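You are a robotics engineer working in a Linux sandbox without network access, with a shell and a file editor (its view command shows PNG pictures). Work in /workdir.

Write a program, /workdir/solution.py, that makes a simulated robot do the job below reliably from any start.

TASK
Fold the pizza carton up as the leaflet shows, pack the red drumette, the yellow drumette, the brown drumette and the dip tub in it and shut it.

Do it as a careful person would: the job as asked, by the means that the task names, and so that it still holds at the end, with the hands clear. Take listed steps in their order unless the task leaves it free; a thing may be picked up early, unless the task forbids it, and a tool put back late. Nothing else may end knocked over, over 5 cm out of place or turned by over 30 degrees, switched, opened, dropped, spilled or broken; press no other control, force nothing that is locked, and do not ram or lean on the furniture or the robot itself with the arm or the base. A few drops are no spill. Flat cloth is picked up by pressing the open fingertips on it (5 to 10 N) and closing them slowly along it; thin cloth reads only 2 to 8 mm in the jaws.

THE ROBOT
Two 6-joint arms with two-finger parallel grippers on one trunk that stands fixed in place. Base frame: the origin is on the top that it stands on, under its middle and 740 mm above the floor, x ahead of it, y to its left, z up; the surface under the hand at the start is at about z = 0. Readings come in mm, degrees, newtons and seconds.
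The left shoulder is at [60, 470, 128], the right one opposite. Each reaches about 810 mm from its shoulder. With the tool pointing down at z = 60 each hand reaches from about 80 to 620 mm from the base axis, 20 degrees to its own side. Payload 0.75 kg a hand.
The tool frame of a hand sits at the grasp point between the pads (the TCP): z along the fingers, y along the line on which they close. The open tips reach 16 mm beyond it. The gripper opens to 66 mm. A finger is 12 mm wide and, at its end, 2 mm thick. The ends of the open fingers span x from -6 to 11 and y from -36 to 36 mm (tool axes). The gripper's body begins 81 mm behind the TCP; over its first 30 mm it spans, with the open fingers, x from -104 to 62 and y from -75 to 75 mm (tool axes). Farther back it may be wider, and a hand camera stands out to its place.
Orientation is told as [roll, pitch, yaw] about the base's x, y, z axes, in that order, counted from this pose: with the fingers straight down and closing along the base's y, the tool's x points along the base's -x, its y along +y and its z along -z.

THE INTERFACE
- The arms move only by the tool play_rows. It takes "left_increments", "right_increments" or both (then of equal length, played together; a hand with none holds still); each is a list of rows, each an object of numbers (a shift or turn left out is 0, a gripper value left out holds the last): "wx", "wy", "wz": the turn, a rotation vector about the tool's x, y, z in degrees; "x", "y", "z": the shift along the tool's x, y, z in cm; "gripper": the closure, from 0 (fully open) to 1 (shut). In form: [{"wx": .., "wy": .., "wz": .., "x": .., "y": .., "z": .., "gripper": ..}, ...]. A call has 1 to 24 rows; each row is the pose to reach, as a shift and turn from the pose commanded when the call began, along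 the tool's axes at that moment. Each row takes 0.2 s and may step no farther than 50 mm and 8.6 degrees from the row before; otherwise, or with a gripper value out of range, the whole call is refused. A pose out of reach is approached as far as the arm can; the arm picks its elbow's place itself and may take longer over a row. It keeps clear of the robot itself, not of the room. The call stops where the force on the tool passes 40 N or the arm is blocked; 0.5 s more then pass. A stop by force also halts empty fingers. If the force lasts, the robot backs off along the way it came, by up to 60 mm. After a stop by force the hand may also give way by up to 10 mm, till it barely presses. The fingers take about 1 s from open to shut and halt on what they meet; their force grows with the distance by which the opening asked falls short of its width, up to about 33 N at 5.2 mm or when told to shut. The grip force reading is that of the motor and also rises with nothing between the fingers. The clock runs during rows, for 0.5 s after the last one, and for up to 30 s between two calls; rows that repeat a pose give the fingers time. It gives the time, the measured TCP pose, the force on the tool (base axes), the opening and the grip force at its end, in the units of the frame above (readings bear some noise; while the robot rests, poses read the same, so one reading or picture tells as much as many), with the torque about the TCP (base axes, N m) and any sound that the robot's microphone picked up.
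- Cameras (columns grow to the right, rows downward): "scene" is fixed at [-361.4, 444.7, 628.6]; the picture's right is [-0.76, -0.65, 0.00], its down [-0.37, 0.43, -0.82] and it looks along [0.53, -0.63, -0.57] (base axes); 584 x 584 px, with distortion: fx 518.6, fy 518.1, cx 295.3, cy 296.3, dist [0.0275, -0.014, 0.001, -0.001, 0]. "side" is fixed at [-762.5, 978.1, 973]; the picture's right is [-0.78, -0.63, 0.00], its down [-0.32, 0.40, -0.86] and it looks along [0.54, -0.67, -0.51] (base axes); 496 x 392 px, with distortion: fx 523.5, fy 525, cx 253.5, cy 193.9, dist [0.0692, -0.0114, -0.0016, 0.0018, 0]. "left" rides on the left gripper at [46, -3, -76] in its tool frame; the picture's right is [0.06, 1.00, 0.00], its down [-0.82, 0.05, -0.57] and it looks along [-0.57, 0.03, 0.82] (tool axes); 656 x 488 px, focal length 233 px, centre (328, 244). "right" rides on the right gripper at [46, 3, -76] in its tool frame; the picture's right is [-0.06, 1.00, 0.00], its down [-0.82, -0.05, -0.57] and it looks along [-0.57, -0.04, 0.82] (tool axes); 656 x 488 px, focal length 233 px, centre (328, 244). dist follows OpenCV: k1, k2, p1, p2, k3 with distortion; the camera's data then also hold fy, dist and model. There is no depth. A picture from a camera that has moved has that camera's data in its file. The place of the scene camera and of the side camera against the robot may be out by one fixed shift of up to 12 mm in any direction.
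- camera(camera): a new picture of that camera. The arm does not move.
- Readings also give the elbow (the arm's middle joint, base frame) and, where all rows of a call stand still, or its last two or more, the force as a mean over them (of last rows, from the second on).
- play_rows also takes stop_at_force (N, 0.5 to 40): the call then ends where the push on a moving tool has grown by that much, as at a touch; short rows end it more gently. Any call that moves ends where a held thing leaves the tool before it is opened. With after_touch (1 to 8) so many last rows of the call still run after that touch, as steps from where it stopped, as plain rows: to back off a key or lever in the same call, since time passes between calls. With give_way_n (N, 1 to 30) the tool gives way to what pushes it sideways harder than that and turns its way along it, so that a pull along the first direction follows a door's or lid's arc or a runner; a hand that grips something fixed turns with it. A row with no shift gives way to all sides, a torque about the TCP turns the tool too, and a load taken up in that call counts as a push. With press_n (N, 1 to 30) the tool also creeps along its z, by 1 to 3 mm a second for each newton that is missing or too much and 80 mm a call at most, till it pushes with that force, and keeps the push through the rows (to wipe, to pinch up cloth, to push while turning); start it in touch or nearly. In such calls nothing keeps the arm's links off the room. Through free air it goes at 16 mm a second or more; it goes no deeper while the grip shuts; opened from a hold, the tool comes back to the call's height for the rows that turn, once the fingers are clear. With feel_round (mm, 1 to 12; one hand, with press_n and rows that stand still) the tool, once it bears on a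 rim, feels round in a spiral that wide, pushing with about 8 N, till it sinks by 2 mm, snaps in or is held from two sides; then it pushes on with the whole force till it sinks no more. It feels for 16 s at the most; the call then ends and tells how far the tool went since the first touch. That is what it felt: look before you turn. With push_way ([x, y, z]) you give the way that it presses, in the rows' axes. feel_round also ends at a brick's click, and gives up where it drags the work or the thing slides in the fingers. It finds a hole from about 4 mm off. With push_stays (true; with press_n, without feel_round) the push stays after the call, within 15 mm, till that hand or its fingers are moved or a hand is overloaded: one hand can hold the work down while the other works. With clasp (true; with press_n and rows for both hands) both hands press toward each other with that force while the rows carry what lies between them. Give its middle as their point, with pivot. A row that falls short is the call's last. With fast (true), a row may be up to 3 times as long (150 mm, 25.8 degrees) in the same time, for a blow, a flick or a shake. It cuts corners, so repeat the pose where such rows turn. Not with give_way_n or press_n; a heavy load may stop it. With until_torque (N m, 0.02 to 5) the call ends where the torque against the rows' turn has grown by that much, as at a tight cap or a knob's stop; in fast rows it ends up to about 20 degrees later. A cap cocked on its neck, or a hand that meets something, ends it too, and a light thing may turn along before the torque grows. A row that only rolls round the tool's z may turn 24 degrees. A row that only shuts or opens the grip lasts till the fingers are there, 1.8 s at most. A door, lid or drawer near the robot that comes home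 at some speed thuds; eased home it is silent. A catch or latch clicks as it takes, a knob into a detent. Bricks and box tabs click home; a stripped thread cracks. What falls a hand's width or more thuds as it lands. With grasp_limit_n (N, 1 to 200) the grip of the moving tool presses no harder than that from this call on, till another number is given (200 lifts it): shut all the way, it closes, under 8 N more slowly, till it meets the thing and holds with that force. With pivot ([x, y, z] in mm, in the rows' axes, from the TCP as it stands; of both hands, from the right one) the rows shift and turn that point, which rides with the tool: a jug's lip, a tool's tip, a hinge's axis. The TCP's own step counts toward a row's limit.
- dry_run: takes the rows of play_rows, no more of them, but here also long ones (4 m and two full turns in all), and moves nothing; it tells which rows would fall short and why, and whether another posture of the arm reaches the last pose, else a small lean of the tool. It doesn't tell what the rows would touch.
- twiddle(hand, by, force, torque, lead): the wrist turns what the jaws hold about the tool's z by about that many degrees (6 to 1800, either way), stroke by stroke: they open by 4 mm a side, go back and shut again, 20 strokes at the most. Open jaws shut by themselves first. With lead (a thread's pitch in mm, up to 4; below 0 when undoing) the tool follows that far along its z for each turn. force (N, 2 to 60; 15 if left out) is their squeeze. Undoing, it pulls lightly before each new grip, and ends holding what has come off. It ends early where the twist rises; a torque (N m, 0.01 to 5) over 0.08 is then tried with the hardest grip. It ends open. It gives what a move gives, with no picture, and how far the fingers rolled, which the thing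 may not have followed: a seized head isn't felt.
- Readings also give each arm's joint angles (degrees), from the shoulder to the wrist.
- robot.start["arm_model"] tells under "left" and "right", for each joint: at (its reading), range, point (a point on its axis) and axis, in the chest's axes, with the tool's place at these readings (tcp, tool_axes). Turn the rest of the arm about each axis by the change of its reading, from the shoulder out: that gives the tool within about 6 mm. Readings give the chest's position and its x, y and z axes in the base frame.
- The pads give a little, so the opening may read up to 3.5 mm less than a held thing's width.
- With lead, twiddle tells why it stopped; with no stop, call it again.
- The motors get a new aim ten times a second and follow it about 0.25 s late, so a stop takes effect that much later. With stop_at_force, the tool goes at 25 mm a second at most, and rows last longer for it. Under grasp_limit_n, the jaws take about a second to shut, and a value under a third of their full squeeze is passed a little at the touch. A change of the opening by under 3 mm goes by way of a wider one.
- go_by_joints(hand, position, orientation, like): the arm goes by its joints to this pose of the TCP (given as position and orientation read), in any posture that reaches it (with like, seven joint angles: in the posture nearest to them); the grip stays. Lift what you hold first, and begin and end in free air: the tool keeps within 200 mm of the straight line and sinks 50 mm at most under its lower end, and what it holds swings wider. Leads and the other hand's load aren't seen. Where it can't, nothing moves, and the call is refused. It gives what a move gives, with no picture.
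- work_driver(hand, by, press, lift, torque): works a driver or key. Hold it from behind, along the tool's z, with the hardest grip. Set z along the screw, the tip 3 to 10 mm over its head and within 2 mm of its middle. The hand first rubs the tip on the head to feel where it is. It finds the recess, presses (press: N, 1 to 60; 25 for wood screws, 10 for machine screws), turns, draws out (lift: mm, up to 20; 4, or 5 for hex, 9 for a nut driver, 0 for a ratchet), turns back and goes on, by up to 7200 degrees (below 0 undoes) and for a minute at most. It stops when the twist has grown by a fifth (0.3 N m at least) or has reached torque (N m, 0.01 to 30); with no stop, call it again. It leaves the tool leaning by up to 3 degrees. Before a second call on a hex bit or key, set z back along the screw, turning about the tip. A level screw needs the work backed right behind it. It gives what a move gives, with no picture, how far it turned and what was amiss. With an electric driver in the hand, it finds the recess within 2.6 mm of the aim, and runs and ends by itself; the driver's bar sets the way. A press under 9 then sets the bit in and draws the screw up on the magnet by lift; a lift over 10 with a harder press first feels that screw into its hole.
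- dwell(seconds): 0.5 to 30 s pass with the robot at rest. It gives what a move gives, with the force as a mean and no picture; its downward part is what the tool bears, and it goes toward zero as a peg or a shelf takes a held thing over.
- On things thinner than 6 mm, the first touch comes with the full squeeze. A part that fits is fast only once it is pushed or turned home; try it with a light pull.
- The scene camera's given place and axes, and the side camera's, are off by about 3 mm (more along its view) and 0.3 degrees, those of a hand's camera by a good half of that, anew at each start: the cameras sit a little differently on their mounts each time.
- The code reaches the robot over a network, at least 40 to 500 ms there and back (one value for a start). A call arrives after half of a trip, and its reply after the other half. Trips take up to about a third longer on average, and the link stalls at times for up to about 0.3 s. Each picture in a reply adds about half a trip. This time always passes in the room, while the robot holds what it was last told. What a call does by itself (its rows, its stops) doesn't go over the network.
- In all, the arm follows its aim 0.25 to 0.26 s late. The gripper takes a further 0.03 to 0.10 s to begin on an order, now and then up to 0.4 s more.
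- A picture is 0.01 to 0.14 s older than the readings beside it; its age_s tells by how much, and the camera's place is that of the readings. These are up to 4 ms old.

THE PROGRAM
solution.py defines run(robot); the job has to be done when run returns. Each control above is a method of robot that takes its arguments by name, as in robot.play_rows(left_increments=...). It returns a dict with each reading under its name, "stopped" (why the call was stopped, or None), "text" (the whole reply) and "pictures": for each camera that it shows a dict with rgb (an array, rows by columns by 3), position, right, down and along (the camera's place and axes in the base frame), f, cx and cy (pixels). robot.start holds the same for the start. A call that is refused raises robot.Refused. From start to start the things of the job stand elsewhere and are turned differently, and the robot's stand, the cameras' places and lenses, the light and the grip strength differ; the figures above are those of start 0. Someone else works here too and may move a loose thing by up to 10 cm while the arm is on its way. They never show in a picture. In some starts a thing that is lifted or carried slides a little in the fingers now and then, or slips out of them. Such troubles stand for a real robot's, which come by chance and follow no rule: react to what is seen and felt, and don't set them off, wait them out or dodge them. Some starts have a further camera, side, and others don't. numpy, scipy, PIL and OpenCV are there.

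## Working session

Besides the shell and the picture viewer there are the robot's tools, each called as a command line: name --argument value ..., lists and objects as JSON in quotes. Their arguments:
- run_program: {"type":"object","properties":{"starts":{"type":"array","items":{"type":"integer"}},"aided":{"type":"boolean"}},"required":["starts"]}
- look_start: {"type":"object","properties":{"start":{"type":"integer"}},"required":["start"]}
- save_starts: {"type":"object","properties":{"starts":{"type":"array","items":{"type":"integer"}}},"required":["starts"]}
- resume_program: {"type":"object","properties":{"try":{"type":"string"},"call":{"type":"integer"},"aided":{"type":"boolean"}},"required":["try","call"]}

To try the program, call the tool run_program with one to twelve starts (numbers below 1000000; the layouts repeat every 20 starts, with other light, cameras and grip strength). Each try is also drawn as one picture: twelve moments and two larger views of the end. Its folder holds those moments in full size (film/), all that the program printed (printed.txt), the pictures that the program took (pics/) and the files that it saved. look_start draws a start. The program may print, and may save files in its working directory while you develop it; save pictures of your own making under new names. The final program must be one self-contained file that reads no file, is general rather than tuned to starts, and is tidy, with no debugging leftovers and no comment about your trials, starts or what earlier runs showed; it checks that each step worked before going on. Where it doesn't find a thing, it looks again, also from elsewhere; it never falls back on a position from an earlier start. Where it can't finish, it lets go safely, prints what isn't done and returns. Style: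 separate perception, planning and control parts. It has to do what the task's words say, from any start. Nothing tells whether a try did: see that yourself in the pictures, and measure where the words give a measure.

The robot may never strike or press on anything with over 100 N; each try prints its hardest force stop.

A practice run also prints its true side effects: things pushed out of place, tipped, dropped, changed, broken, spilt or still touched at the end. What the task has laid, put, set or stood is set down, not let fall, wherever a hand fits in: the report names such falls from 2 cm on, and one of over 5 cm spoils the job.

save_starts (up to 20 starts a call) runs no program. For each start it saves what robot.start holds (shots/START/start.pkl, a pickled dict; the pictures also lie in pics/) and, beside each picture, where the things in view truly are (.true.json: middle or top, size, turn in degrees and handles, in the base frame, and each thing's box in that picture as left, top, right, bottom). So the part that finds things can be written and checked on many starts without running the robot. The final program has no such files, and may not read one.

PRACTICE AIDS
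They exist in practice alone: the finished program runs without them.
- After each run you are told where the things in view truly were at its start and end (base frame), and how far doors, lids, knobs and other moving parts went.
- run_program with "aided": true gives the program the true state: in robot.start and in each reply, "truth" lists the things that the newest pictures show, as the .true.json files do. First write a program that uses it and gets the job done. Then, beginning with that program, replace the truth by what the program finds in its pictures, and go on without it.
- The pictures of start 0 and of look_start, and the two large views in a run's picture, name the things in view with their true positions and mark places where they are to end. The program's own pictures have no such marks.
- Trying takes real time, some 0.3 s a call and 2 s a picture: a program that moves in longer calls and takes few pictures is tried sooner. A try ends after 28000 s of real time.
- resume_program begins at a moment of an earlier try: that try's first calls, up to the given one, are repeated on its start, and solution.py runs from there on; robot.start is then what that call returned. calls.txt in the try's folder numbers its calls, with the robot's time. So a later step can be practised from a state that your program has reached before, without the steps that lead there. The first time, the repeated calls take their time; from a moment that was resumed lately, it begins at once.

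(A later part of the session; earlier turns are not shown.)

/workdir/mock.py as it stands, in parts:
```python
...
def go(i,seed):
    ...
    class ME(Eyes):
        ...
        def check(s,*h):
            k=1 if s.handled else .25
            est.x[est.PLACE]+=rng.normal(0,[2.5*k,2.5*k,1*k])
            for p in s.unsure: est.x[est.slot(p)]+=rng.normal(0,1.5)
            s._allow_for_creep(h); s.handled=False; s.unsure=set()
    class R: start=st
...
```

```bash
cd /workdir && cat p/n_skills.py | tail -c +29001; cat p/l_eyes.py
```

```text
# ======================================================================================
# Perception: keeping track of everything
# ======================================================================================


class Eyes:
    """Takes the pictures, and keeps the estimate, the things' poses and the room up to date."""

    def __init__(self, robot, estimate, room):
        self.robot, self.estimate, self.room = robot, estimate, room
        self.rng = np.random.default_rng(0)
        self.views = [View(name, picture, estimate) for name, picture in robot.start["pictures"].items()]
        self.things, self.packed = {}, {}  # poses in the room, and in the carton's frame
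        self.before, self.handled = estimate.x.copy(), False  # the state at the last look; was the carton touched since?
        self.unsure = set()  # panels that were moved and haven't been seen well since
        self.shapes = []  # the rival outcomes of the last move, if it has several
        self.locked = False  # the tabs hold the front and the sides square

    def look(self, *cameras):
        self.views = [View(name, self.robot.camera(camera=name)["pictures"][name], self.estimate) for name in cameras]
        return self.views

    def _note(self, name, found):
        if name == "dish" and found[:3, 0] @ self.things.get(name, found)[:3, 0] < 0:
            found = found @ pose(rot=turn(Z, 180))  # it looks the same both ways
        self.things[name] = found
        x, y, _ = apply(inv(self.estimate.carton), found[:3, 3])
        self.packed.pop(name, None)
        if abs(x) < 80 and abs(y) < 76 and found[2, 2] > 0.9 and self.locked:
            self.packed[name] = inv(self.estimate.carton) @ found
        elif name in SOLIDS:
            self.room.set(name, SOLIDS[name](found))

    def is_tub_down(self):
        return self.things[TUB][2, 2] < 0.9

    def contents(self):
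        """Points of the things in the carton, in its frame."""
        return np.vstack([np.empty((0, 3)), *(apply(at, part) for name, at in self.packed.items() for part, _ in SHAPES[name])])

    def find(self, name, views):
        """Tells if a thing is found in these pictures."""
        if name == "leaflet":
            found, share, area = fit_thing(views, name, leaflet_places())
            found = found if share > 0.7 and area > 300 else None
        else:
            near = [name, *DRUMETTES] if name == "dish" else [name]
            found = sight_thing(views, name, [self.things[other][:3, 3] for other in near if other in self.things])
        if found is not None:
            self._note(name, found)
        return found is not None

    def spot(self, hand, name, *others):
        """Has a close look at a thing, and at others that may be near it."""
        views = self.look(hand)
        for other in others:
            self.find(other, views)
        if not self.find(name, views):
            raise Trouble(f"the {name} isn't where it was")

    def find_blank(self, views):
        """Tells if the flat blank is found in these pictures."""
        estimate, fits = self.estimate, []
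        for view in views:
            for place in blank_places(view, 8 if view.name == "scene" else 3):
                x, cov = estimate.x.copy(), estimate.cov.copy()
                x[estimate.PLACE] = place
                cov[estimate.PLACE, estimate.PLACE] += np.diag([18, 18, 3]) ** 2
                fits.append(align([view], x, cov, self.rng) + (view,))
        x, cov, _, view = max(fits, key=lambda fit: fit[2])
        found = match_quality([view], x) > 0.8
        if found:
            estimate.x, estimate.cov, self.before = x, cov, x.copy()
        return found

    def expect(self, place, mm, degrees, angles=None, otherwise=()):
        """Takes in what a move should have done to the carton, how far that may be out, and how else it may have ended."""
        estimate = self.estimate
        self.handled, self.shapes = True, [angles, *otherwise] if otherwise else []
        estimate.x[estimate.PLACE] += np.r_[place[:2] - estimate.place[:2], wrap(place[2] - estimate.place[2])]
        estimate.doubt(estimate.PLACE, [mm, mm, degrees])
        for panel, angle in (angles or {}).items():
            self._assume(panel, angle)
            self.unsure.add(panel)

    def _assume(self, panel, angle):
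        stopped = panel == "back wall" and angle > 80  # by the sides' ends
        self.estimate.reset(panel, min(angle, 89) if stopped else angle, 2.5 if stopped else 8)

    def _allow_for_creep(self, hands):
        """The arms' errors change with their posture, and folded card creeps, unless the front locks it."""
        estimate, angles = self.estimate, self.estimate.angles(self.before)
        creep = 2.5 if self.handled else 1.0
        estimate.doubt(estimate.PLACE, [1.5, 1.5, 0.5])
        estimate.doubt(estimate.ANGLES, [0.3 if angle < 4 else 1.0 if panel in FRONT[1:] else creep for panel, angle in angles.items()])
        for panel in ("back wall", "lid") if angles["back wall"] < 4 and "back wall" not in self.unsure else ():
            estimate.reset(panel, 0, 0.2)
        for panel in LOCKED if self.locked else ():
            estimate.reset(panel, 90, 1.5)
            self.unsure.discard(panel)
        for first in (12 * HANDS.index(hand) for hand in hands):
            estimate.doubt(slice(first, first + 12), [0.06] * 6 + [0] * 3 + [0.2] * 3)

    def _fit(self, views):
        fits = []
        for shape in self.shapes or [{}]:
            for panel, angle in shape.items():
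                self._assume(panel, angle)
            fits.append(fit_carton(views, self.estimate, self.unsure, self.before, self.rng))
        return max(fits, key=lambda fit: fit[0])

    def _seek(self, views):
        """Looks for the carton between where it was and where it should be, and all around."""
        estimate = self.estimate
        expected = estimate.x.copy(), estimate.cov.copy()
        guesses = list(np.linspace(self.before, estimate.x, 5))
        for shift in itertools.product((-100, -50, 0, 50, 100), (-100, -50, 0, 50, 100), (-20, 0, 20)):
            guesses.append(estimate.x.copy())
            guesses[-1][estimate.PLACE] += shift
        estimate.doubt(estimate.PLACE, [22, 22, 8])
        fits = [align(views, guess, estimate.cov, self.rng, reaches=(30,)) for guess in guesses]
        estimate.x[estimate.PLACE] = max(fits, key=lambda fit: fit[2])[0][estimate.PLACE]
        fit = self._fit(views)
        estimate.x, estimate.cov = expected
        return fit

    def _fit_afresh(self, views, hands):
        """A fit that doesn't trust what was learnt about these arms."""
        estimate = self.estimate
        learnt = estimate.x.copy(), estimate.cov.copy()
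        for hand in hands:
            estimate.forget_arm(hand)
        estimate.doubt(estimate.PLACE, [3, 3, 0.7])
        fit = self._fit(views)
        estimate.x, estimate.cov = learnt
        return fit

    def check(self, *hands):
        """Has a look at the carton with these hands' cameras, and from afar if it was handled or seems to have moved."""
        estimate = self.estimate
        views = self.look(*hands, "scene") if self.handled or not hands else self.look(*hands)
        self._allow_for_creep(hands)
        best = self._fit(views)
        if not is_convincing(views, best[1]) and views[-1].name != "scene":
            self.views = views = views + self.look("scene")
            best = self._fit(views)
        if not is_convincing(views, best[1]):
            best = max(best, self._seek(views), key=lambda fit: fit[0])
        if not is_convincing(views, best[1]):
            fresh = self._fit_afresh(views, hands)
            best = fresh if fresh[0] > best[0] + 0.15 and is_convincing(views, fresh[1]) else best
        if best[0] < 0.6:
            raise Trouble("the carton isn't seen")
        _, estimate.x, estimate.cov = best
        self.before, self.handled = estimate.x.copy(), False
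        self.unsure = {panel for panel in self.unsure if estimate.spread(panel) > 4}
```

```bash
cd /workdir && cat p/f_moves.py
```

```text
# ======================================================================================
# Planning: the hands' moves for each stage, in the carton's frame
# ======================================================================================

BERTHS = {"red drumette": (-47, -23, 90), "yellow drumette": (0, -23, -90), "brown drumette": (47, -23, 90), TUB: (24, 47, 90)}
CARRY_HEIGHT = 72.0
BACK_SWING = 104.0


class Step(NamedTuple):
    """A pose, an opening and a downward push to go to; what is None stays as it is."""
    pose: np.ndarray = None
    opening: float = None
    push: float = None
    speed: float = 25.0  # mm a row
    spin: float = 6.0  # degrees a row


def crease_frame(name, angles, along=0.0):
    """On a panel's crease, at the underside of its parent: x across the crease, z to the inside."""
    return panel_frames(angles)[PANELS[name]["parent"]] @ PANELS[name]["crease"] @ pose(along * Y)


def astride(frame, flip, angle, depth, sway=0.0):
    """Fingers on both sides of a panel at this angle, their tips so far from its crease."""
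    panel = frame @ pose(CARD / 2 * Z, turn(-Y, angle - 90))
    return panel @ with_tip_at(depth * Z, turn(X, sway) @ pointing(90 * flip))


def between_tips(tip, other, flip, way):
    """Tool pose with the two fingertips at these points, pointing as nearly as it can this way."""
    y = flip * (tip - other) / norm(tip - other)
    x = np.cross(y, way) / norm(np.cross(y, way))
    return with_tip_at((tip + other) / 2, np.c_[x, y, np.cross(x, y)])


class Pinch(NamedTuple):
    """A hand across a crease: one fingertip on the card inside it, one at the panel's edge."""
    frame: np.ndarray
    flip: int

    def inner(self, roll, opening, x, z=CARD):
        return self.frame @ with_tip_at([x, 0, z], turn(-Y, roll) @ pointing(90 * self.flip), self.flip * opening / 2)

    def outer(self, roll, opening, x, z=0.0):
        return self.inner(roll, -opening, x, z)


def clear_of_carton(options, *shapes):
    """The options with which the gripper's body stays off the carton, as it is folded in these shapes."""
    radii, card = GRIPPER_BALLS[FINGER_BALLS:, 3], cKDTree(carton_points(*shapes))
    return [option for option in options if (card.query(option.gripper[:, FINGER_BALLS:])[0] - radii).min() > 3]


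def rests(angles, spots, leans):
    """Ways to rest the fingertips on flat card, at any of these spots."""
    return clear_of_carton([fixed_to_carton(hand, [with_tip_at((*spot, z), pointing(yaw, *lean)) for z in (CARD + 75, CARD)], "rest", lean[0])
                            for hand in HANDS for spot in spots for yaw in (0, 90, 180, 270) for lean in leans(yaw)], angles)


def holds(angles, upright=False, later=None):
    """The ways to grip the standing walls."""
    walls = dict.fromkeys(handles(angles), 0.0)
    if angles["inner wall"] > 80:
        walls["front wall"] = 3.3  # it is folded double
    found = []
    for (name, inward), flip, along, sway in itertools.product(walls.items(), (1, -1), (0, -45, 45), (0, -20, 20, -40, 40)):
        if abs(along - 0.7 * sway) <= 60:  # else the fingers would lean into a corner
            frame = crease_frame(name, angles, along) @ pose(-inward * X)
            tools = [astride(frame, flip, angle, depth, sway) for angle in [min(angles[name] + 8, 90)] + [91] * upright for depth in (76, 24)]
            found += [fixed_to_carton(hand, tools, name, abs(sway) + abs(along) / 3) for hand in HANDS]
    return clear_of_carton(found, angles, later or angles)


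def slide_holds(angles, contents):
    """The ways to move the open carton: by a wall, or else, without turning it, with the fingertips on what lies flat."""
    spots = [(0, 0), (-40, -40), (40, -40), (-40, 50), (40, 50)]
    spots += [spot for wall, spot in (("back wall", (0, 190)), ("front wall", (-45, -130)), ("front wall", (45, -130))) if angles[wall] < 4]
    found = holds(angles) + [rest._replace(cost=rest.cost + 150)
                             for rest in rests(angles, spots, lambda yaw: [(0, 0), (25, yaw), (25, yaw + 180)])]
    return [hold for hold in found if angles["back wall"] + angles["lid"] < 115
            and norm(contents[:, :2] - apply(hold.tools(pose())[1], FINGERTIP)[:2], axis=1).min(initial=99) > 14]


def viewpoint(room, hand, mount, points, card, yaws):
    """The tool pose from which a hand's camera has the best view of these points."""
    middle = points.mean(0) * [1, 1, 0]
    heading = atan2(*(SHOULDER[hand] - middle)[1::-1])
    back, aside, height, yaw, lean = np.array(list(itertools.product(range(-120, 361, 60), (-70, 0, 70), (110, 170, 230), yaws, (0, 20, 35)))).T
    rot = pointing(heading + 180 + yaw, lean, heading)
    tools = pose(middle + np.c_[back, aside, height] @ turn(Z, heading).T - rot @ FINGERTIP, rot)
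    gaps = (cKDTree(card).query(apply(tools, GRIPPER_BALLS[:, :3]))[0] - GRIPPER_BALLS[:, 3]).min(1)
    seen = apply(inv(tools @ mount), points)
    x, y, z = np.moveaxis(seen, -1, 0)
    in_view = (np.abs(x) < 1.3 * z) & (-z < y) & (y < 0.1 * z)
    for share in np.arange(0.1, 0.8, 0.1):
        in_view &= room.gap(points + share * ((tools @ mount)[:, None, :3, 3] - points)) > 0
    worth = (in_view * (200 / np.maximum(norm(seen, axis=-1), 200)) ** 2).mean(1) * (1 - np.abs(yaw - np.mean(yaws)) / 500)
    worth *= (room.ease(hand, tools[:, None]) > 0.7) & (gaps > 30) & (norm((SHOULDER[hand] - middle)[:2]) - back > 215)
    if worth.max() < 0.02:
        raise Trouble(f"the {hand} hand has no view of it")
    return tools[worth.argmax()]


def held_need(angles, options, later=None, upright=False, **more):
    """One hand works while the other holds a wall."""
    later = {**angles, **(later or {})}
    return Need(carton_points(angles, later), options, holds(angles, upright, later), **more)


def pinch_need(name, angles):
    """Room to raise a panel; the blank drifts inward on the way."""
    width, drift = PANEL_WIDTH[name], 10 + max(0.0, 40 - angles[name]) / 2
    alongs = {"side": (20, -20, 50, -50), "wing": (0, -25, 25), "flap": (0, -45, 45)}[name.split()[-1]]
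    options = []
    for hand, flip, along in itertools.product(HANDS, (1, -1), alongs):
        frame = crease_frame(name, angles, along)
        pinch = Pinch(frame, flip)
        tools = [pinch.outer(-5, 66, width + 8, 70), pinch.outer(-5, 66, width + 8), pinch.inner(45, 45, -15)]
        if name != "flap":
            tools.append(astride(frame, flip, 142, 14))
        if "wing" in name:
            tools.append(pinch.inner(45, 22, -40))
        options.append(fixed_to_carton(hand, tools, (flip, along), abs(along) / 3))
    points = carton_points(*({**angles, name: angle} for angle in (angles[name], 45, 90, 135)))
    return Need(np.vstack([points, points - drift * crease_frame(name, angles)[:3, 0]]), clear_of_carton(options, angles))


def ear_arc(name, angles):
    """Points through which the fingers sweep an ear in. They follow the ear with its side a little short of upright."""
    side = name.split()[0] + " side"
    crease = PANELS[name]["crease"]
    touched = (crease[:3, 3] + 43 * crease[:3, 0]) * [132 / 116, 1, 0]

    def tip(angle, off):
        return apply(panel_frames({side: max(77, angles[side]), name: angle})[name], touched - off * Z)

    first, top = max(0.0, angles[name] - 5), 178 if "back" in name else 150
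    arc = [tip(first, 30 - first / 10)] + [tip(angle, 8) for angle in np.linspace(first, top, 11)]
    back = [tip(top - 30, 8), tip(top - 60, 8), tip(top - 85, 14)]
    return np.array([arc[0] + 55 * Z, *arc, *back, back[-1] + 55 * Z])


def ear_need(name, angles):
    tips = ear_arc(name, angles)[[0, 1, 5, 8, 12, 16]]
    return held_need(angles, [leaning_home(hand, tips, yaw, lean, (yaw, lean))
                              for hand in HANDS for yaw in (-90, -45, 0, 45, 90) for lean in (0, 20)])


def front_point(wall, bend, far, off):
    """The point so far along the inner wall and so far off its outer face. The wall top's crease gives first."""
    top = min(bend - min(bend / 2, 12), 88)
    return apply(panel_frames({"front wall": wall, "wall top": top, "inner wall": bend - top})["inner wall"], [0, -141.2 - far, -off])


def front_lift(flip, along, steepest):
    """Tool poses with which one finger gets under the front's edge, swings the front wall up and creases the wall top."""
    def under(wall, bend=0.0, off=0.0):
        slope = np.clip(0.8 * wall + 0.25 * bend + 12, 52, steepest)
        _, y, z = front_point(wall, bend, 34, off + 12 * max(0.0, sin(slope - 6 - wall - bend)))
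        return pinch.outer(slope - 90, 60, -86.5 - y, max(4.0, z))

    pinch = Pinch(crease_frame("front wall", {}, along), flip)
    ready = pinch.outer(-38, 60, 116, 4)
    return np.array([shifted(ready, 50 * Z), ready, *(under(wall, min(wall / 2, 14)) for wall in range(0, 91, 10)),
                     *(under(93, bend) for bend in (35, 55, 72, 86)), under(88, 60), under(65, 42), under(46, 36, 22)])


def lift_need(angles):
    options = [fixed_to_carton(hand, front_lift(*how)[[0, 1, 2, 6, 11, 15, 18]], how, abs(how[1]) / 3)
               for hand in HANDS for how in itertools.product((1, -1), (0, -42, 42), (58, 90))]
    return held_need(angles, options, {"front wall": 45}, upright=True)


def front_roll(angles, flip, sign):
    """Steps with which one finger rolls the inner wall over. The other first pushes the nearer side upright, so that
    its ear sinks under the wall top, and then goes round to back the front wall."""
    def step(wall, bend, far, off, lean, other=None):
        tip = front_point(wall, bend, far, off) + 62 * sign * X
        other = tip + [57 * sign, 3, -27] if other is None else np.array(other) * [sign, 1, 1]
        return Step(between_tips(tip, other, flip, turn(X, lean) @ -Z), norm(tip - other), speed=7)

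    wall, bend = angles["front wall"], angles["wall top"] + angles["inner wall"]
    far = np.interp(bend, (50, 90), (30, -6))  # an inner wall that is far over already is met at its crease
    touch = step(wall, bend, far, 6, np.clip(70 - 0.6 * (wall + bend), 14, 38))
    return [touch._replace(pose=shifted(touch.pose, [0, -30, 50]), speed=25),
            touch._replace(pose=shifted(touch.pose, [0, -24, 0]), speed=15), touch,
            step(65, bend + 10, far, 3, 14), step(78, max(56, bend), far / 2 + 17, 2, 6), step(89, max(72, bend), 33, 1, 0),
            step(89, max(80, bend), 33, 1, 0, (115, -50, 24)),
            step(89, max(80, bend), 33, 1, 0, (92, -56, 31)), step(90, max(90, bend), 34, 0, 0, (92, -56, 31)),
            step(90, 104, 35, 0, 0, (92, -56, 31)), step(90, 120, 35, 2, 0, (94, -60, 30)), step(90, 122, 35, 2, 0, (103, -82, 30)),
            step(90, 123, 35, 1, 0, (95, -100, 30)), step(90, 125, 35, 1, 0, (77, -99, 30)), step(90, 135, 37, 1, 0, (63, -93, 26)),
            step(90, 144, 39, 1, 0, (62, -91, 20)), step(90, 152, 41, 1, 0, (62, -91, 16)), step(90, 160, 41, 1, 0, (62, -92, 15))]


def front_grip(flip, sign, angle, depth):
    return astride(crease_frame("front wall", {}, 62 * sign) @ pose((-3.5, 0, depth)), flip, angle, 0)


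def roll_need(angles):
    def tools(flip, sign):
        steps = front_roll(angles, flip, sign)
        return [steps[i].pose for i in (0, 1, 4, 6, 7, 10, 12, 17)] + [front_grip(flip, sign, *how) for how in ((100, 8), (84, 8), (90, 70))]

    options = [fixed_to_carton(hand, tools(flip, sign), (flip, sign)) for hand in HANDS for flip in (1, -1) for sign in (1, -1)]
    return held_need(angles, options, upright=True, fits=lambda option, hold: hold.how == SIDES[option.how[1] > 0])


def press_need(angles):
    """The hand presses on the wall top, and may have to squeeze the wall once more."""
    def tools(x, yaw, sway, flip):
        return ([with_tip_at((x, -83, z), turn(Y, sway) @ pointing(yaw)) for z in (90, 51)]
                + [astride(crease_frame("front wall", {}, x) @ pose(-3.3 * X), flip, 90, depth, sway) for depth in (76, 14)])

    return Need(carton_points(angles), [fixed_to_carton(hand, tools(*how), cost=abs(how[0]) + abs(how[2])) for hand in HANDS
                                        for how in itertools.product((0, -30, 30), (90, -90), (0, -20, 20), (1, -1))])


def back_lift(angles, flip, along):
    """Tool poses with which one finger gets under the flap and swings the lid up by it."""
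    pinch, flap = Pinch(crease_frame("back wall", {}, along), flip), angles["flap"]

    def under(swing, off=0.0):
        slope, lid = np.clip(0.5 * swing + 50, 52, 100), max(min(swing / 4, 10), swing - 91)
        shape = {"back wall": swing - lid, "lid": lid, "flap": flap + min(swing, 6)}
        off += 18 * max(0.0, sin(slope - 6 - swing - flap))
        _, y, z = apply(panel_frames(shape)["flap"], [0, 316, -off])
        return pinch.outer(slope - 90, 56, y - 86.5, max(4.0, z))

    ready, rest = shifted(under(0), 24 * Y), springs_back_to(90) + springs_back_to(BACK_SWING - 90)
    return np.array([shifted(ready, 50 * Z), ready, *map(under, np.linspace(0, BACK_SWING, 15)),
                     *map(under, np.linspace(BACK_SWING, rest, 7)[1:]), under(rest - 4, 25)])


def back_need(angles):
    options = [fixed_to_carton(hand, back_lift(angles, flip, along)[[0, 1, 2, 6, 10, 13, 16]], (flip, along), abs(along) / 3)
               for hand in HANDS for flip in (1, -1) for along in (0, -50, 50)]
    shapes = [{**angles, "back wall": wall, "lid": lid} for wall, lid in ((0, 0), (25, 0), (55, 0), (90, BACK_SWING - 90))]
    pins = rests(shapes[-1], [(0, 10), (-40, 10), (40, 10)], lambda yaw: [(20, -90), (25, -45), (25, -135), (30, -10), (30, -170)])
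    return Need(carton_points(*shapes), options, pins)


def grips(name, upright):
    """(tool pose in the thing's frame, cost): across the thick end of a drumette, or across the tub's rim. A tub that
    lies on its side is gripped aslant, so that the hand can stand it up."""
    def grip(rot):
        return with_tip_at(30 * Z + 16 * rot[:, 2] if name == TUB else (-17, 0, 6), rot)

    return [(grip(turn(Y, sway) @ pointing(yaw)), abs(sway)) for yaw in (0, 180)
            for sway in ((0, -18, 18, -32, 32) if upright else (-26, -38, -50, -60))]


def picks(room, name, thing, card=np.empty((0, 3))):
    """The ways to pick a thing up, clear of these points of the carton: (hand, turn about the thing, grip, cost)."""
    found, upright = [], thing[2, 2] > 0.9
    for hand, spun, (grip, cost) in itertools.product(HANDS, range(0, 360, 30) if name == TUB and upright else [0], grips(name, upright)):
        tool = thing @ pose(rot=turn(Z, spun)) @ grip
        ease = room.ease(hand, np.array([[shifted(tool, CARRY_HEIGHT * Z), tool]]), (name, "dish"))[0]
        over_table = (apply(np.array([tool, grip]), GRIPPER_BALLS[:, :3])[..., 2] - GRIPPER_BALLS[:, 3])[:, FINGER_BALLS:].min() - 8
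        gap = (cdist(card, apply(tool, GRIPPER_BALLS[:, :3])) - GRIPPER_BALLS[:, 3]).min(initial=over_table)
        found.append((hand, spun, grip, cost + Need.price(min(ease, gap / AT_EASE["gap"]))))
    return sorted((pick for pick in found if pick[3] < np.inf), key=lambda pick: pick[3])


def berth(name, contents):
    """A thing's own place in the carton; if something has fallen there, the nearest one that is free."""
    places = np.array([BERTHS[name], *itertools.product(range(-48, 49, 8), range(-40, 49, 8), (0, 90))], float)
    outlines = apply(flat_pose(places), np.vstack([part for part, _ in SHAPES[name]]))[..., :2]
    gaps = cKDTree(contents[:, :2]).query(outlines)[0].min(1)
    costs = norm(places[:, :2] - places[0, :2], axis=1) - 60 * np.minimum(gaps, 8)
    return places[0 if gaps[0] > 3 else np.where(np.abs(outlines - [0, 4]).max((1, 2)) < 75, costs, np.inf).argmin()]


def pack_need(name, ways_to_pick, contents, angles):
    x, y, yaw = berth(name, contents)
    best = {}
    for (hand, spun, grip, cost), about in itertools.product(ways_to_pick[::-1], (0, 180)):
        tool = pose((x, y, CARD), turn(Z, yaw + about)) @ grip
        best[hand, about, grip.tobytes()] = fixed_to_carton(hand, [shifted(tool, CARRY_HEIGHT * Z), tool], (spun, grip), cost + about / 10)
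    points = carton_points(angles)
    elbow_room = points[np.abs(points[:, 1]) < 90] * [1.2, 1.2, 1]
    return Need(np.vstack([points, elbow_room]), clear_of_carton(best.values(), angles))


def tub_move(room, tub, card, swept):
    """(way to pick it, tool pose where it is put): takes the tub far from where the carton will pass. The table may
    end just beyond the right arm's foot."""
    spots = np.array(list(itertools.product(range(0, 551, 25), range(-450, 601, 25), [0])), float)
    free = np.minimum(cKDTree(swept).query(spots[:, :2])[0], 1.5 * room.gap(spots + 20 * Z, (TUB,)))
    costs = 0.05 * norm(spots - tub[:3, 3], axis=1) - np.minimum(free, 130)
    spots, costs = spots[free > 50], costs[free > 50]
    found, seen = (np.inf,), set()
    for hand, spun, grip, cost in picks(room, TUB, tub, card):
        if (hand, grip.tobytes()) not in seen and len(spots):
            seen.add((hand, grip.tobytes()))
            for about in range(0, 360, 30):
                tools = pose(spots, turn(Z, about)) @ grip
                ease = room.ease(hand, np.stack([pose(CARRY_HEIGHT * Z) @ tools, tools], 1), (TUB,))
                prices = costs + (cost + Need.price(ease)) / 4
                if prices.min() < found[0]:
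                    found = prices.min(), (hand, spun, grip), tools[prices.argmin()]
    return found[1:]


def dish_drags(room, dish, shifts):
    """For each shift of the dish: (cost, hand, fingertips' pose in its frame), with the tips between the drumettes."""
    found = [(np.inf, None, None)] * len(shifts)
    for hand, y, yaw, lean in itertools.product(HANDS, (-31, 31), (90, -90), (0, -20, 20)):
        above, down = (with_tip_at((0, y, DISH_FLOOR + z), pointing(yaw, lean)) for z in (75, 0))
        tools = pose(shifts[:, None] * np.array([0, 0, 0.5, 1, 1])[:, None]) @ dish @ np.array([above, down, down, down, above])
        costs = abs(lean) + Need.price(room.ease(hand, tools, ("dish", TUB)))
        found = [min(old, (cost, hand, down), key=lambda drag: drag[0]) for old, cost in zip(found, costs)]
    return found


def dish_points():
    return np.array(list(itertools.product(np.linspace(-62, 62, 6), np.linspace(-100, 100, 9), [12])))


def dish_shift(room, dish, card, swept):
    """The shift that takes the dish, in a straight line, far from where the carton will pass."""
    shifts = np.array(list(itertools.product(range(-200, 401, 25), range(-100, 501, 25), [0])), float)
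    passed = apply(dish, dish_points()) + shifts[:, None, None] * np.linspace(0.1, 1, 10)[:, None, None]
    gaps = np.minimum(room.gap(passed, ("dish", TUB)), cKDTree(card[:, :2]).query(passed[..., :2])[0]).min((1, 2))
    able = (gaps > 12) & (passed[:, -1, :, 0].min(1) > TABLE_EDGE + 20)
    free = cKDTree(swept).query(passed[able, -1, :, :2])[0].min(1)
    costs = 0.12 * norm(shifts[able], axis=1) - np.minimum(free, 70) + [drag[0] / 4 for drag in dish_drags(room, dish, shifts[able])]
    return shifts[able][costs.argmin()] if np.isfinite(costs).any() else None


def is_ajar(angles):
    return angles["back wall"] + angles["lid"] > 152


def flap_point(wall, lid, flap, x, off):
    """A point off the flap's outer face, two thirds of the way to its edge."""
    return apply(panel_frames({"back wall": wall, "lid": lid, "flap": flap})["flap"], [x, 322, -off])


def lid_swing(angles, x, yaw, lean, towards):
    """Steps with which the rear hand swings the lid over by its flap, and later stands behind the back wall."""
    def step(tip, share=1.0, speed=16):
        return Step(with_tip_at(tip, pointing(yaw, lean * share, towards)), speed=speed)

    wall, lid, flap = (angles[name] for name in ("back wall", "lid", "flap"))
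    shapes = [*np.linspace((wall, lid), (90, min(lid + 14, 48)), 6), *np.linspace((90, min(lid + 14, 48)), (90, 62), 5)[1:]]
    ready, over = flap_point(wall, lid, flap, -1.3 * x, 28), np.interp(wall + lid, (40, 140), (0, 1))
    swing = [step(ready + (50 - 35 * over) * Z, over), step(ready, over)]
    swing += [step(flap_point(*shape, flap + 6, -1.3 * x, 4), share) for shape, share in zip(shapes, np.linspace(over, 1, 10))]
    back = [step((-1.3 * x, -55, 155)), step((0, 70, 110)), step((x, 108, 75)), step((x, 106, 30), speed=12), step((x, 93, 30), speed=4)]
    return swing, back


def flap_tuck(angles, x, flip, sway):
    """Steps with which the front hand rests on the front wall, takes the lid over, pokes the flap in behind the
    inner wall, and presses the lid down with its other finger."""
    def step(tip, lean, opening, speed):
        rot = turn(Y, sway) @ turn(X, lean) @ pointing(90 - 90 * flip)
        return Step(with_tip_at(tip, rot, -flip * opening / 2), opening, speed=speed)

    flap = angles["flap"]
    rest = [step((x, -85, z), 40, 3, speed) for z, speed in ((95, 25), (59, 12), (51, 3))]
    take = [step((x, -122, 72), 38, 10, 14), step((x, -130, 125), 34, 25, 14), step(flap_point(90, 62, flap, x, 22), 30, 46, 14),
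            step(flap_point(90, 64, flap + 9, x, 1), 30, 46, 5)]
    poke = [step(flap_point(90, lid, angle, x, 1), 30, 46, 4) for lid, angle in ((65, 72), (67, 86), (69, 100), (72, 110))]
    sink = [step((x, -72, 66), 30, 46, 4), step((x, -73, 57), 30, 46, 4), step((x, -74, 56), 22, 40, 4)]
    press = [step((x, -84, 57), 12, 40, 4), step((x, -86, 59), -4, 40, 4)]
    return rest, take, [step((x, -100, 68), 30, 46, 12), sink[0]] if is_ajar(angles) else poke, sink, press


def shut_need(angles):
    options, helpers, ajar = [], [], is_ajar(angles)
    for x in (-40, 40):
        for yaw, leaning in itertools.product((0, 90, 180, 270), ((18, 90), (25, 90 + x), (25, 90 + 2 * x))):
            swing, back = lid_swing(angles, x, yaw, *leaning)
            steps = ([back[2]] if ajar else [swing[i] for i in (0, 1, 7, -1, -1)]) + [back[-1], back[-1]]
            options += [fixed_to_carton(hand, [step.pose for step in steps], (x, yaw, *leaning), leaning[0]) for hand in HANDS]
        for flip, sway in itertools.product((1, -1), (0, -22, 22)):
            rest, take, poke, _, press = flap_tuck(angles, x, flip, sway)
            steps = ([take[0]] if ajar else [rest[0], rest[2], rest[2], rest[2], take[2]]) + [poke[-1], press[-1]]
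            helpers += [fixed_to_carton(hand, [step.pose for step in steps], (x, flip, sway), abs(sway)) for hand in HANDS]
    shapes = [angles] + [{**angles, "back wall": wall, "lid": lid} for wall, lid in ((60, 10), (90, 15), (90, 60)) if not ajar]
    return Need(carton_points(*shapes), options, helpers, lambda option, helper: option.how[0] == helper.how[0], in_step=True)


def leaflet_stages(ways_to_pick, contents):
    """The job's stages in the leaflet's order; within a group the order is free."""
    def panels(names, need, angle):
        return [Stage(name, functools.partial(need, name), {name: angle}) for name in names]

    def packing(name):
        return [Stage(name, lambda angles: pack_need(name, ways_to_pick(name), contents(), angles), {})]

    return [panels(SIDES, pinch_need, 70), panels(FRONT_EARS, ear_need, 72),
            [Stage("front wall", lift_need, {"front wall": 46, "wall top": 33})],
            [Stage("inner wall", roll_need, dict.fromkeys(LOCKED, 90))], [Stage("tabs", press_need, {})],
            panels(("right back ear", "left back ear"), ear_need, 88),
            panels(("right wing", "left wing"), pinch_need, 96) + panels(["flap"], pinch_need, 45),
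            [Stage("back wall", back_need, {"back wall": 30})], *map(packing, BERTHS),
            [Stage("lid", shut_need, {"back wall": 88, "lid": 90, "flap": 88})]]
```

```bash
cd /workdir && sed -i 's/s._allow_for_creep(h); s.handled=False; s.unsure=set()/s._allow_for_creep(h); s.handled=False; s.unsure=set(); s.before=est.x.copy()/' mock.py && cat p/dev.py && cat tr.py
```

```text
# ---------------------------------------------------------------- dev
import pickle,base64,traceback,time,sys
TRACE=open('trace.pkl','wb')
LOG=open('log.txt','w')
def log(*a): _print(*a,file=LOG,flush=True,end='; ')
_print=print
def print(*a,**k): log('PRINT',str(a[0]).replace('the force on the tool passed its limit at','force').split('(the readings')[0][:90])
def f1(v): return '['+' '.join(f'{x:.1f}' for x in v)+']'
def f0(v): return '['+' '.join(f'{x:.0f}'.replace('-0','0') if abs(x)<.5 else f'{x:.0f}' for x in v)+']'
SHORT={'left side':'LS','right side':'RS','left front ear':'LFE','right front ear':'RFE','left back ear':'LBE','right back ear':'RBE','front wall':'FW','wall top':'WT','inner wall':'IW','back wall':'BW','lid':'LID','flap':'FL','left wing':'LW','right wing':'RW'}
TRUE={k:'pizza carton '+{'flap':'lid flap','left wing':'left lid wing','right wing':'right lid wing'}.get(k,k) for k in SHORT}
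def short(n): return SHORT.get(n,n[:3])
class Spy:
    """robot wrapper that keeps the newest truth and counts calls"""
    def __init__(s,robot,n=0):
        s.r=robot; s.start=robot.start; s.Refused=robot.Refused; s.th={}; s.n=n; s.now={}; s.keep(robot.start)
    def keep(s,r):
        t={t['name']:t for t in r.get('truth') or []}; s.now.update(t); s.th.update(t); return r
    def __getattr__(s,k):
        def call(**a):
            if k!='camera': s.now={}
            r=getattr(s.r,k)(**a); s.n+=1
            extra={k:str(v)[:70] for k,v in r.items() if k not in('text','truth','pictures','time_s','stopped') and not k.startswith(('left_','right_','chest','left joints','right joints','stops so','stopped in')) and v}
            if extra: log('!',s.n,*extra.values())
            s.keep(r)
            if k=='play_rows' and s.job: s.trace(r,a)
            return r
        return call
    job=None
    def trace(s,r,a):
        w=s.job; e=w.estimate; t=s.now.get('pizza carton'); Ci=inv(e.carton); f=sys._getframe(); who=[]
        while f:
            if f.f_code.co_name not in('trace','call','_call','_play','move','<lambda>'): who.append(f.f_code.co_name)
            f=f.f_back
        H={h:dict(tip=apply(Ci@e.tool(h,read_joints(r,h)),FINGERTIP),goal=apply(Ci@w.arms.goal(h),FINGERTIP),F=Ci[:3,:3]@r[h+'_wrist_force'],o=r[h+'_opening'],g=r[h+'_gripper_force'],p=w.arms.arm[h].push,moved=h+'_increments' in a,q=read_joints(r,h)) for h in HANDS}
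        pickle.dump(dict(n=s.n,who=who[:2],H=H,stopped=r['stopped'],est=e.place,place=s.place() if t else None,tilt=t and t['tilt'],angles={SHORT[k]:s.now[v]['now'] for k,v in TRUE.items() if v in s.now}),TRACE); TRACE.flush()
    def angles(s): return {k:s.th[v]['now'] for k,v in TRUE.items() if v in s.th}
    def place(s):
        t=s.th.get('pizza carton'); return np.array([*t['centre'][:2],t['yaw']],float) if t else None
    def tr(s):
        t=s.now.get('pizza carton'); o=''
        if t: o+=f"C{f0(t['centre'])} y{t['yaw']%360:.0f} "+(f"t{t['tilt']} " if t['tilt'] else '')
        return o+' '.join(f"{SHORT[k]}{s.now[v]['now']:.0f}" for k,v in TRUE.items() if v in s.now and abs(s.now[v]['now'])>1.5)
class DevEyes(Eyes):
    said=None
    def record(s,what,pre):
        r=s.robot; pics={v.name:{**v.picture,'rgb':cv2.imencode('.png',v.picture['rgb'])[1].tobytes()} for v in s.views}; a=s.job.arms
        pickle.dump(dict(n=r.n,what=what,pics=pics,pre=pre,x=s.estimate.x.copy(),mount=s.estimate.mount,place=r.place(),angles=r.angles(),live=list(r.now),seen=dict(s.things),
            things={n:t for n,t in r.th.items() if 'carton' not in n},q={h:a.joints(h) for h in HANDS}),open(f'rec_{r.n:04d}.pkl','wb'))
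    def check(s,*hands):
        e=s.estimate; r=s.robot; pre=(e.x.copy(),e.cov.copy(),s.before,set(s.unsure),s.handled); t0=time.process_time()
        try: super().check(*hands)
        finally: s.record('check',pre)
        A=e.angles(); T={k:v for k,v in r.angles().items() if TRUE[k] in r.now}; o=[]; s.said=s.said or dict.fromkeys(A,0)
        for k,a in A.items():
            bad=k in T and abs(T[k]-a)>6 and not(k in FRONT[1:] and a>60)
            if abs(a-s.said[k])>7 or bad: o.append(f'{SHORT[k]}{a:.0f}'+(f'({T[k]:.0f})' if bad else '')+'?'*(k in s.unsure)); s.said[k]=a
        if 'pizza carton' in r.now:
            d=e.place-r.place(); d[2]=wrap(d[2])
            if norm(d[:2])>9 or abs(d[2])>2.5: o.append('err'+f0(d))
        d=e.place-pre[0][e.PLACE]
        if norm(d[:2])>22 or abs(d[2])>7: o.append('surprise'+f0(d))
        q=match_quality(s.views,e.x)
        if q<1.0: o.append(f'q{q:.1f}')
        if time.process_time()-t0>25: o.append(f'{time.process_time()-t0:.0f}s')
        if o: log(r.n,*o)
        s.job.dump()
    def spot(s,hand,name,*others):
        try: super().spot(hand,name,*others)
        finally: s.record(name,None)
        log(s.robot.n,s.tell(name))
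    def tell(s,name):
        t=s.robot.th.get('oblong dish' if name=='dish' else name); p=place_of(s.things[name]@pose(17*Z*(name==TUB)))
        if not t: return name[:3]+'@'+f0(p)
        d=p-[*t['centre'][:2],t['yaw']]; d[2]=0 if name==TUB else wrap(2*d[2])/2 if name=='dish' else wrap(d[2])
        return name[:3]+'(lying)'*bool(s.things[name][2,2]<.9)+(f0(d) if norm(d)>5 else '')+(f" tilt{t['tilt']}" if t['tilt'] and t['tilt']>8 else '')
class DevJob(Job):
    def dump(s):
        a=s.arms; reply={k:v for k,v in a.reply.items() if k not in('pictures','truth','text')}; e=s.eyes
        st=(a.robot.n,s.estimate.__dict__,{h:x.__dict__ for h,x in a.arm.items()},reply,a.robot.th,[x.name for x in s.done],s.dish_way,s.parked,a.clicks,e.things,e.packed,e.unsure,s.held)
        open(f'state_{a.robot.n}.txt','w').write(base64.b64encode(pickle.dumps(st)).decode())
    def state(s,h):
        Ci=inv(s.estimate.carton); T=s.arms.tool(h); G=s.arms.goal(h); rd=lambda k:s.arms.reading(h,k)
        return f"{h[0].upper()}{f0(apply(Ci@T,FINGERTIP))} e{f0(Ci[:3,:3]@(T[:3,3]-G[:3,3]))} F{f0(Ci[:3,:3]@rd('wrist_force'))} o{rd('opening')} g{rd('gripper_force'):.0f}"
def make_job(robot,state):
    spy=Spy(robot); room=Room()
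    if state is None: est=Estimate(robot.start); arms=Arms(spy,est); eyes=DevEyes(spy,est,room); w=DevJob(arms,eyes,room)
    else:
        est=Estimate.__new__(Estimate); arms=Arms.__new__(Arms); arms.robot=spy; arms.estimate=est; arms.arm={}
        spy.n,est.__dict__,arm,arms.reply,th,names,home,parked,arms.clicks,things,packed,unsure,held=pickle.loads(base64.b64decode(state)); spy.th={**th,**spy.th}; est.__dict__.setdefault('first_cov',np.diag(np.r_[Estimate.ARM_SPREAD*2,np.ones(23)]**2))
        for h in HANDS: arms.arm[h]=Arm.__new__(Arm); arms.arm[h].__dict__=arm[h]
        eyes=DevEyes(spy,est,room); w=DevJob(arms,eyes,room); eyes.things,eyes.packed,eyes.unsure,w.held,w.dish_way,w.parked=things,packed if isinstance(packed,dict) else {n:inv(est.carton)@things[n] for n in packed},unsure,held,home if isinstance(home,list) else [],parked; eyes.locked=arms.clicks>0; w.presses=int('tabs' in names)
        for n in SOLIDS:
            if n not in packed and not(held and held[0]==n): room.set(n,SOLIDS[n](things[n]))
        st={x.name:x for g in w.planner.groups for x in g}; w.done=[st[n] for n in names]
    eyes.job=spy.job=w; plan0=Planner.plan; said=[None]
    def plan(*a):
        p=plan0(*a)
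        t='none' if p is None else f">{f0(p.way[-1])}" if len(p.way)>1 else f"{p.option.hand[0]}{str(p.option.how if not isinstance(p.option.how,tuple) else [x for x in p.option.how if np.isscalar(x)]).replace(' ','')}{short(p.helper.how) if p.helper and isinstance(p.helper.how,str) else ''}"
        if t!=said[0]: log(t+(f' {p.ease:.2f}' if p and p.ease<.7 else ''))
        said[0]=t; return p
    Planner.plan=plan
    return w
def fine(w,n=1,least=3):
    mv=w.move
    def move(h,steps,**k):
        if len(steps)<least: return mv(h,steps,**k)
        for i in range(0,len(steps),n): mv(h,steps[i:i+n],**k)
    w.move=move
def guarded(w,body):
    t0=time.time()
    try: body()
    except Trouble as t: log('END',t)
    except Exception: log(traceback.format_exc()[-900:])
    log('done',[short(x.name) for x in w.done][-1:],w.arms.robot.n,f'{time.time()-t0:.0f}s cpu {time.process_time():.0f}')
# tr.py run lo hi keys [b]
import sys,pickle,glob,numpy as np
def f0(v): return '['+' '.join(str(int(round(x))) for x in v)+']'
def trace(run):
    f=open(sorted(glob.glob(f'/workdir/runs/{run}*/trace.pkl'))[-1],'rb')
    while True:
        try: yield pickle.load(f)
        except Exception: return
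def line(t,keys,both=False):
    o=f"{t['n']} {t['who'][0][:6]} "
    for h,d in t['H'].items():
        if d['moved']: o+=f"{h[0].upper()}{f0(d['tip'])} e{f0(d['tip']-d['goal'])} F{f0(d['F'])} o{d['o']:.0f}"+(f" p{d['p']:.0f} " if d['p'] else ' ')
        elif both: o+=f"{h[0]}F{f0(d['F'])} "
    if t['place'] is not None:
        d=t['place']-t['est']; d[2]=(d[2]+180)%360-180; a=np.radians(t['est'][2]); d[:2]=d[0]*np.cos(a)+d[1]*np.sin(a),d[1]*np.cos(a)-d[0]*np.sin(a)
        o+='C'+f0(d)+(f" t{t['tilt']:.0f}" if t['tilt'] and t['tilt']>1 else '')+' '
    return o+' '.join(f"{k}{t['angles'][k]:.0f}" for k in keys if k in t['angles'])+(' STOP' if t['stopped'] else '')
if __name__=='__main__':
    for t in trace(sys.argv[1]):
        if int(sys.argv[2])<=t['n']<=int(sys.argv[3]) and t['who'][0]!='follow': print(line(t,sys.argv[4].split(','),len(sys.argv)>5))
```

```bash
cd /workdir && cat p/m_arms.py
```

```text
# ======================================================================================
# Control: the arms
# ======================================================================================


def rows_between(a, b, speed, spin):
    """How many rows it takes from one pose to another."""
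    way = max(norm(b[:3, 3] - a[:3, 3]) / speed, norm(rotvec(a[:3, :3].T @ b[:3, :3])) / spin)
    return max(1, int(np.ceil(way - 1e-6)))


class Arm:
    """What an arm was last told."""

    def __init__(self, hand, reply):
        self.told = read_tool(reply, hand)
        self.q = read_joints(reply, hand)
        self.way = np.zeros(6)
        self.opening = FULL_OPENING
        self.push = 0.0
        self.bearing = 0.0  # the finger that carries the push: -1, 1, or 0 for both
        self.anchored = False


class Arms:
    """Moves the tools along true poses: allows for the arms' errors, their sag, friction and give."""

    def __init__(self, robot, estimate):
        self.robot, self.estimate, self.reply = robot, estimate, robot.start
        self.arm = {hand: Arm(hand, robot.start) for hand in HANDS}
        self.clicks = 0

    def reading(self, hand, what):
        return self.reply[f"{hand}_{what}"]

    def joints(self, hand):
        return read_joints(self.reply, hand)

    def tool(self, hand):
        return self.estimate.tool(hand, self.joints(hand))

    def goal(self, hand):
        return self.estimate.tool(hand, self.arm[hand].q)

    def _halt(self, hands, why):
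        """A move has ended early: from now on the arms count from where they are."""
        for hand in hands:
            arm = self.arm[hand]
            arm.told, arm.q, arm.push, arm.anchored = read_tool(self.reply, hand), self.joints(hand), 0.0, False
            arm.opening = max(self.reading(hand, "opening"), 0.1)
        raise Trouble(why)

    def _call(self, control, hands, **arguments):
        try:
            self.reply = getattr(self.robot, control)(**arguments)
        except self.robot.Refused as refusal:
            self._halt(hands, str(refusal))

    def _command(self, hand, tool):
        """Rows count from the pose last commanded; a move by joints makes that pose a known one."""
        angles = Rotation.from_matrix(tool[:3, :3] @ TOOL_DOWN).as_euler("xyz", degrees=True)
        self._call("go_by_joints", [hand], hand=hand, position=tool[:3, 3].tolist(), orientation=angles.tolist(),
                   like=np.insert(self.arm[hand].q, 2, 0.0).tolist())

    def anchor(self, hand):
        arm = self.arm[hand]
        arm.way = np.zeros(6)
        arm.told = tool_pose(hand, arm.q + joint_lag(hand, arm.q, arm.way))
        self._command(hand, arm.told)
        arm.anchored = True

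    def _samples(self, hand, steps):
        """(tool pose, opening, push) for each row."""
        arm, rows = self.arm[hand], []
        last = (self.goal(hand), arm.opening, arm.push)
        for step in steps:
            goal = tuple(old if new is None else new for old, new in zip(last, step))
            count = max(rows_between(last[0], goal[0], step.speed, step.spin),
                        int(np.ceil(max((goal[2] - last[2]) / 6, (last[2] - goal[2]) / 12))))
            for share in np.arange(1, count + 1) / count:
                opening = last[1] + (goal[1] - last[1]) * share if last[1] > 0 and goal[1] > 0 else goal[1]
                rows.append((blend(last[0], goal[0], share), opening, last[2] + (goal[2] - last[2]) * share))
            last = goal
        return rows

    def _aims(self, hand, samples):
        """(pose to command, opening) for each row, from what the arm was last told on."""
        arm = self.arm[hand]
        aims = [(arm.told, arm.opening)]
        for tool, opening, push in samples:
            q = self.estimate.joints(hand, tool)
            arm.way = np.clip(arm.way + (q - arm.q) / 0.15, -1, 1)
            width = opening if opening > 0 else self.reading(hand, "opening")
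            give = joint_spring(hand, q, -push * Z, FINGERTIP + arm.bearing * width / 2 * Y)
            arm.told = tool_pose(hand, q + joint_lag(hand, q, arm.way) + give)
            arm.q, arm.opening, arm.push = q, opening, push
            aims.append((arm.told, opening))
        return aims

    @staticmethod
    def _rows(aims):
        rows = []
        for (_, before), (tool, opening) in zip(aims, aims[1:]):
            change = inv(aims[0][0]) @ tool
            row = dict(zip(("wx", "wy", "wz", "x", "y", "z"), np.r_[rotvec(change[:3, :3]), change[:3, 3] / 10].tolist()))
            if abs(opening - before) > 1e-6:
                row["gripper"] = float(np.clip(1 - opening / FULL_OPENING, 0, 1))
            rows.append(row)
        return rows

    def move(self, paths, carrying=False, **options):
        """Plays {hand: steps} together."""
        samples = {hand: self._samples(hand, steps) for hand, steps in paths.items()}
        count = max(map(len, samples.values()))
        for hand, rows in samples.items():
            rows += rows[-1:] * (count - len(rows))
            if joint_margin(self.estimate.joints(hand, np.array([row[0] for row in rows]))).min() < min(0.5, joint_margin(self.arm[hand].q) - 1):
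                raise Trouble(f"the {hand} hand can't reach")
        aims = {hand: self._aims(hand, rows) for hand, rows in samples.items()}
        for i in range(count, 0, -1):
            parts = max(rows_between(rows[i - 1][0], rows[i][0], 48, 8.3) for rows in aims.values())
            for rows in aims.values():
                rows[i:i] = [(blend(rows[i - 1][0], rows[i][0], k / parts), rows[i][1]) for k in range(1, parts)]
        self._play(aims, carrying, options)

    def _play(self, aims, carrying, options):
        done, count = 0, len(next(iter(aims.values()))) - 1
        while done < count:
            rows = {f"{hand}_increments": self._rows(aims[hand][done:done + 25]) for hand in aims}
            self._call("play_rows", aims, **rows, **options)
            self.clicks += (self.reply.get("heard") or "").count("click")
            stopped = self.reply["stopped"]
            for hand in aims:
                self.arm[hand].anchored &= not any("out of reach" in key for key in self.reply)
            if not stopped:
                done += 24
            elif "left the tool" in stopped and not carrying:  # only card that came off the fingers
                done += int(re.search(r"row (\d+)", stopped).group(1))
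                for hand in aims:
                    self._command(hand, aims[hand][done][0])
            else:
                self._halt(aims, stopped)

    def fingertip(self, hand):
        """The tip that carries the push, in the tool's frame."""
        return FINGERTIP + self.arm[hand].bearing * self.reading(hand, "opening") / 2 * Y

    def land(self, hand, steps, level):
        """Ends these steps with a light touch on a surface at this height, and learns the arm's error from it."""
        for push in (5.0, 9.0, 13.0) + (15.0,) * 8:
            self.move({hand: steps + [Step(push=push), Step()]})
            if self.reading(hand, "wrist_force")[2] > 5.5:
                return self.estimate.touch(hand, self.joints(hand), self.fingertip(hand), level)
            steps = [Step(shifted(self.goal(hand), -Z))] * (push > 9)
        raise Trouble(f"the {hand} hand finds nothing to rest on")

    def push_for(self, hand, force):
        """The push to ask for next, so that the hand comes to press with this force."""
        return max(0.0, self.arm[hand].push + np.clip(0.6 * (force - self.reading(hand, "wrist_force")[2]), -9, 9))

    def bear(self, hand, force):
        """Presses down where the hand rests, with about this force."""
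        for _ in range(6):
            if abs(self.reading(hand, "wrist_force")[2] - force) < 3:
                return
            self.move({hand: [Step(push=self.push_for(hand, force)), Step()]})

    def drag(self, hand, tools, force):
        """Keeps pressing with about this force while the hand goes through these poses."""
        for some in np.array_split(tools, len(tools) // 3 + 1):
            self.move({hand: [Step(tool, push=self.push_for(hand, force), speed=14, spin=4) for tool in some]})

    def follow(self, hand, route, opening=None, carrying=False):
        """Goes through free air through these joint angles."""
        if not self.arm[hand].anchored:
            self.anchor(hand)
        steps, last = [], self.arm[hand].q
        for q in route:
            for count in itertools.count(1):
                tools = [self.estimate.tool(hand, between) for between in np.linspace(last, q, count + 1)]
                if all(rows_between(a, b, 38, 7.2) == 1 for a, b in zip(tools, tools[1:])):
                    break
            steps += [Step(tool, opening, speed=45, spin=8) for tool in tools[1:]]
            last = q
        self.move({hand: steps}, carrying)
        if norm((self.tool(hand) - self.goal(hand))[:3, 3]) > 14:
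            self.anchor(hand)
```

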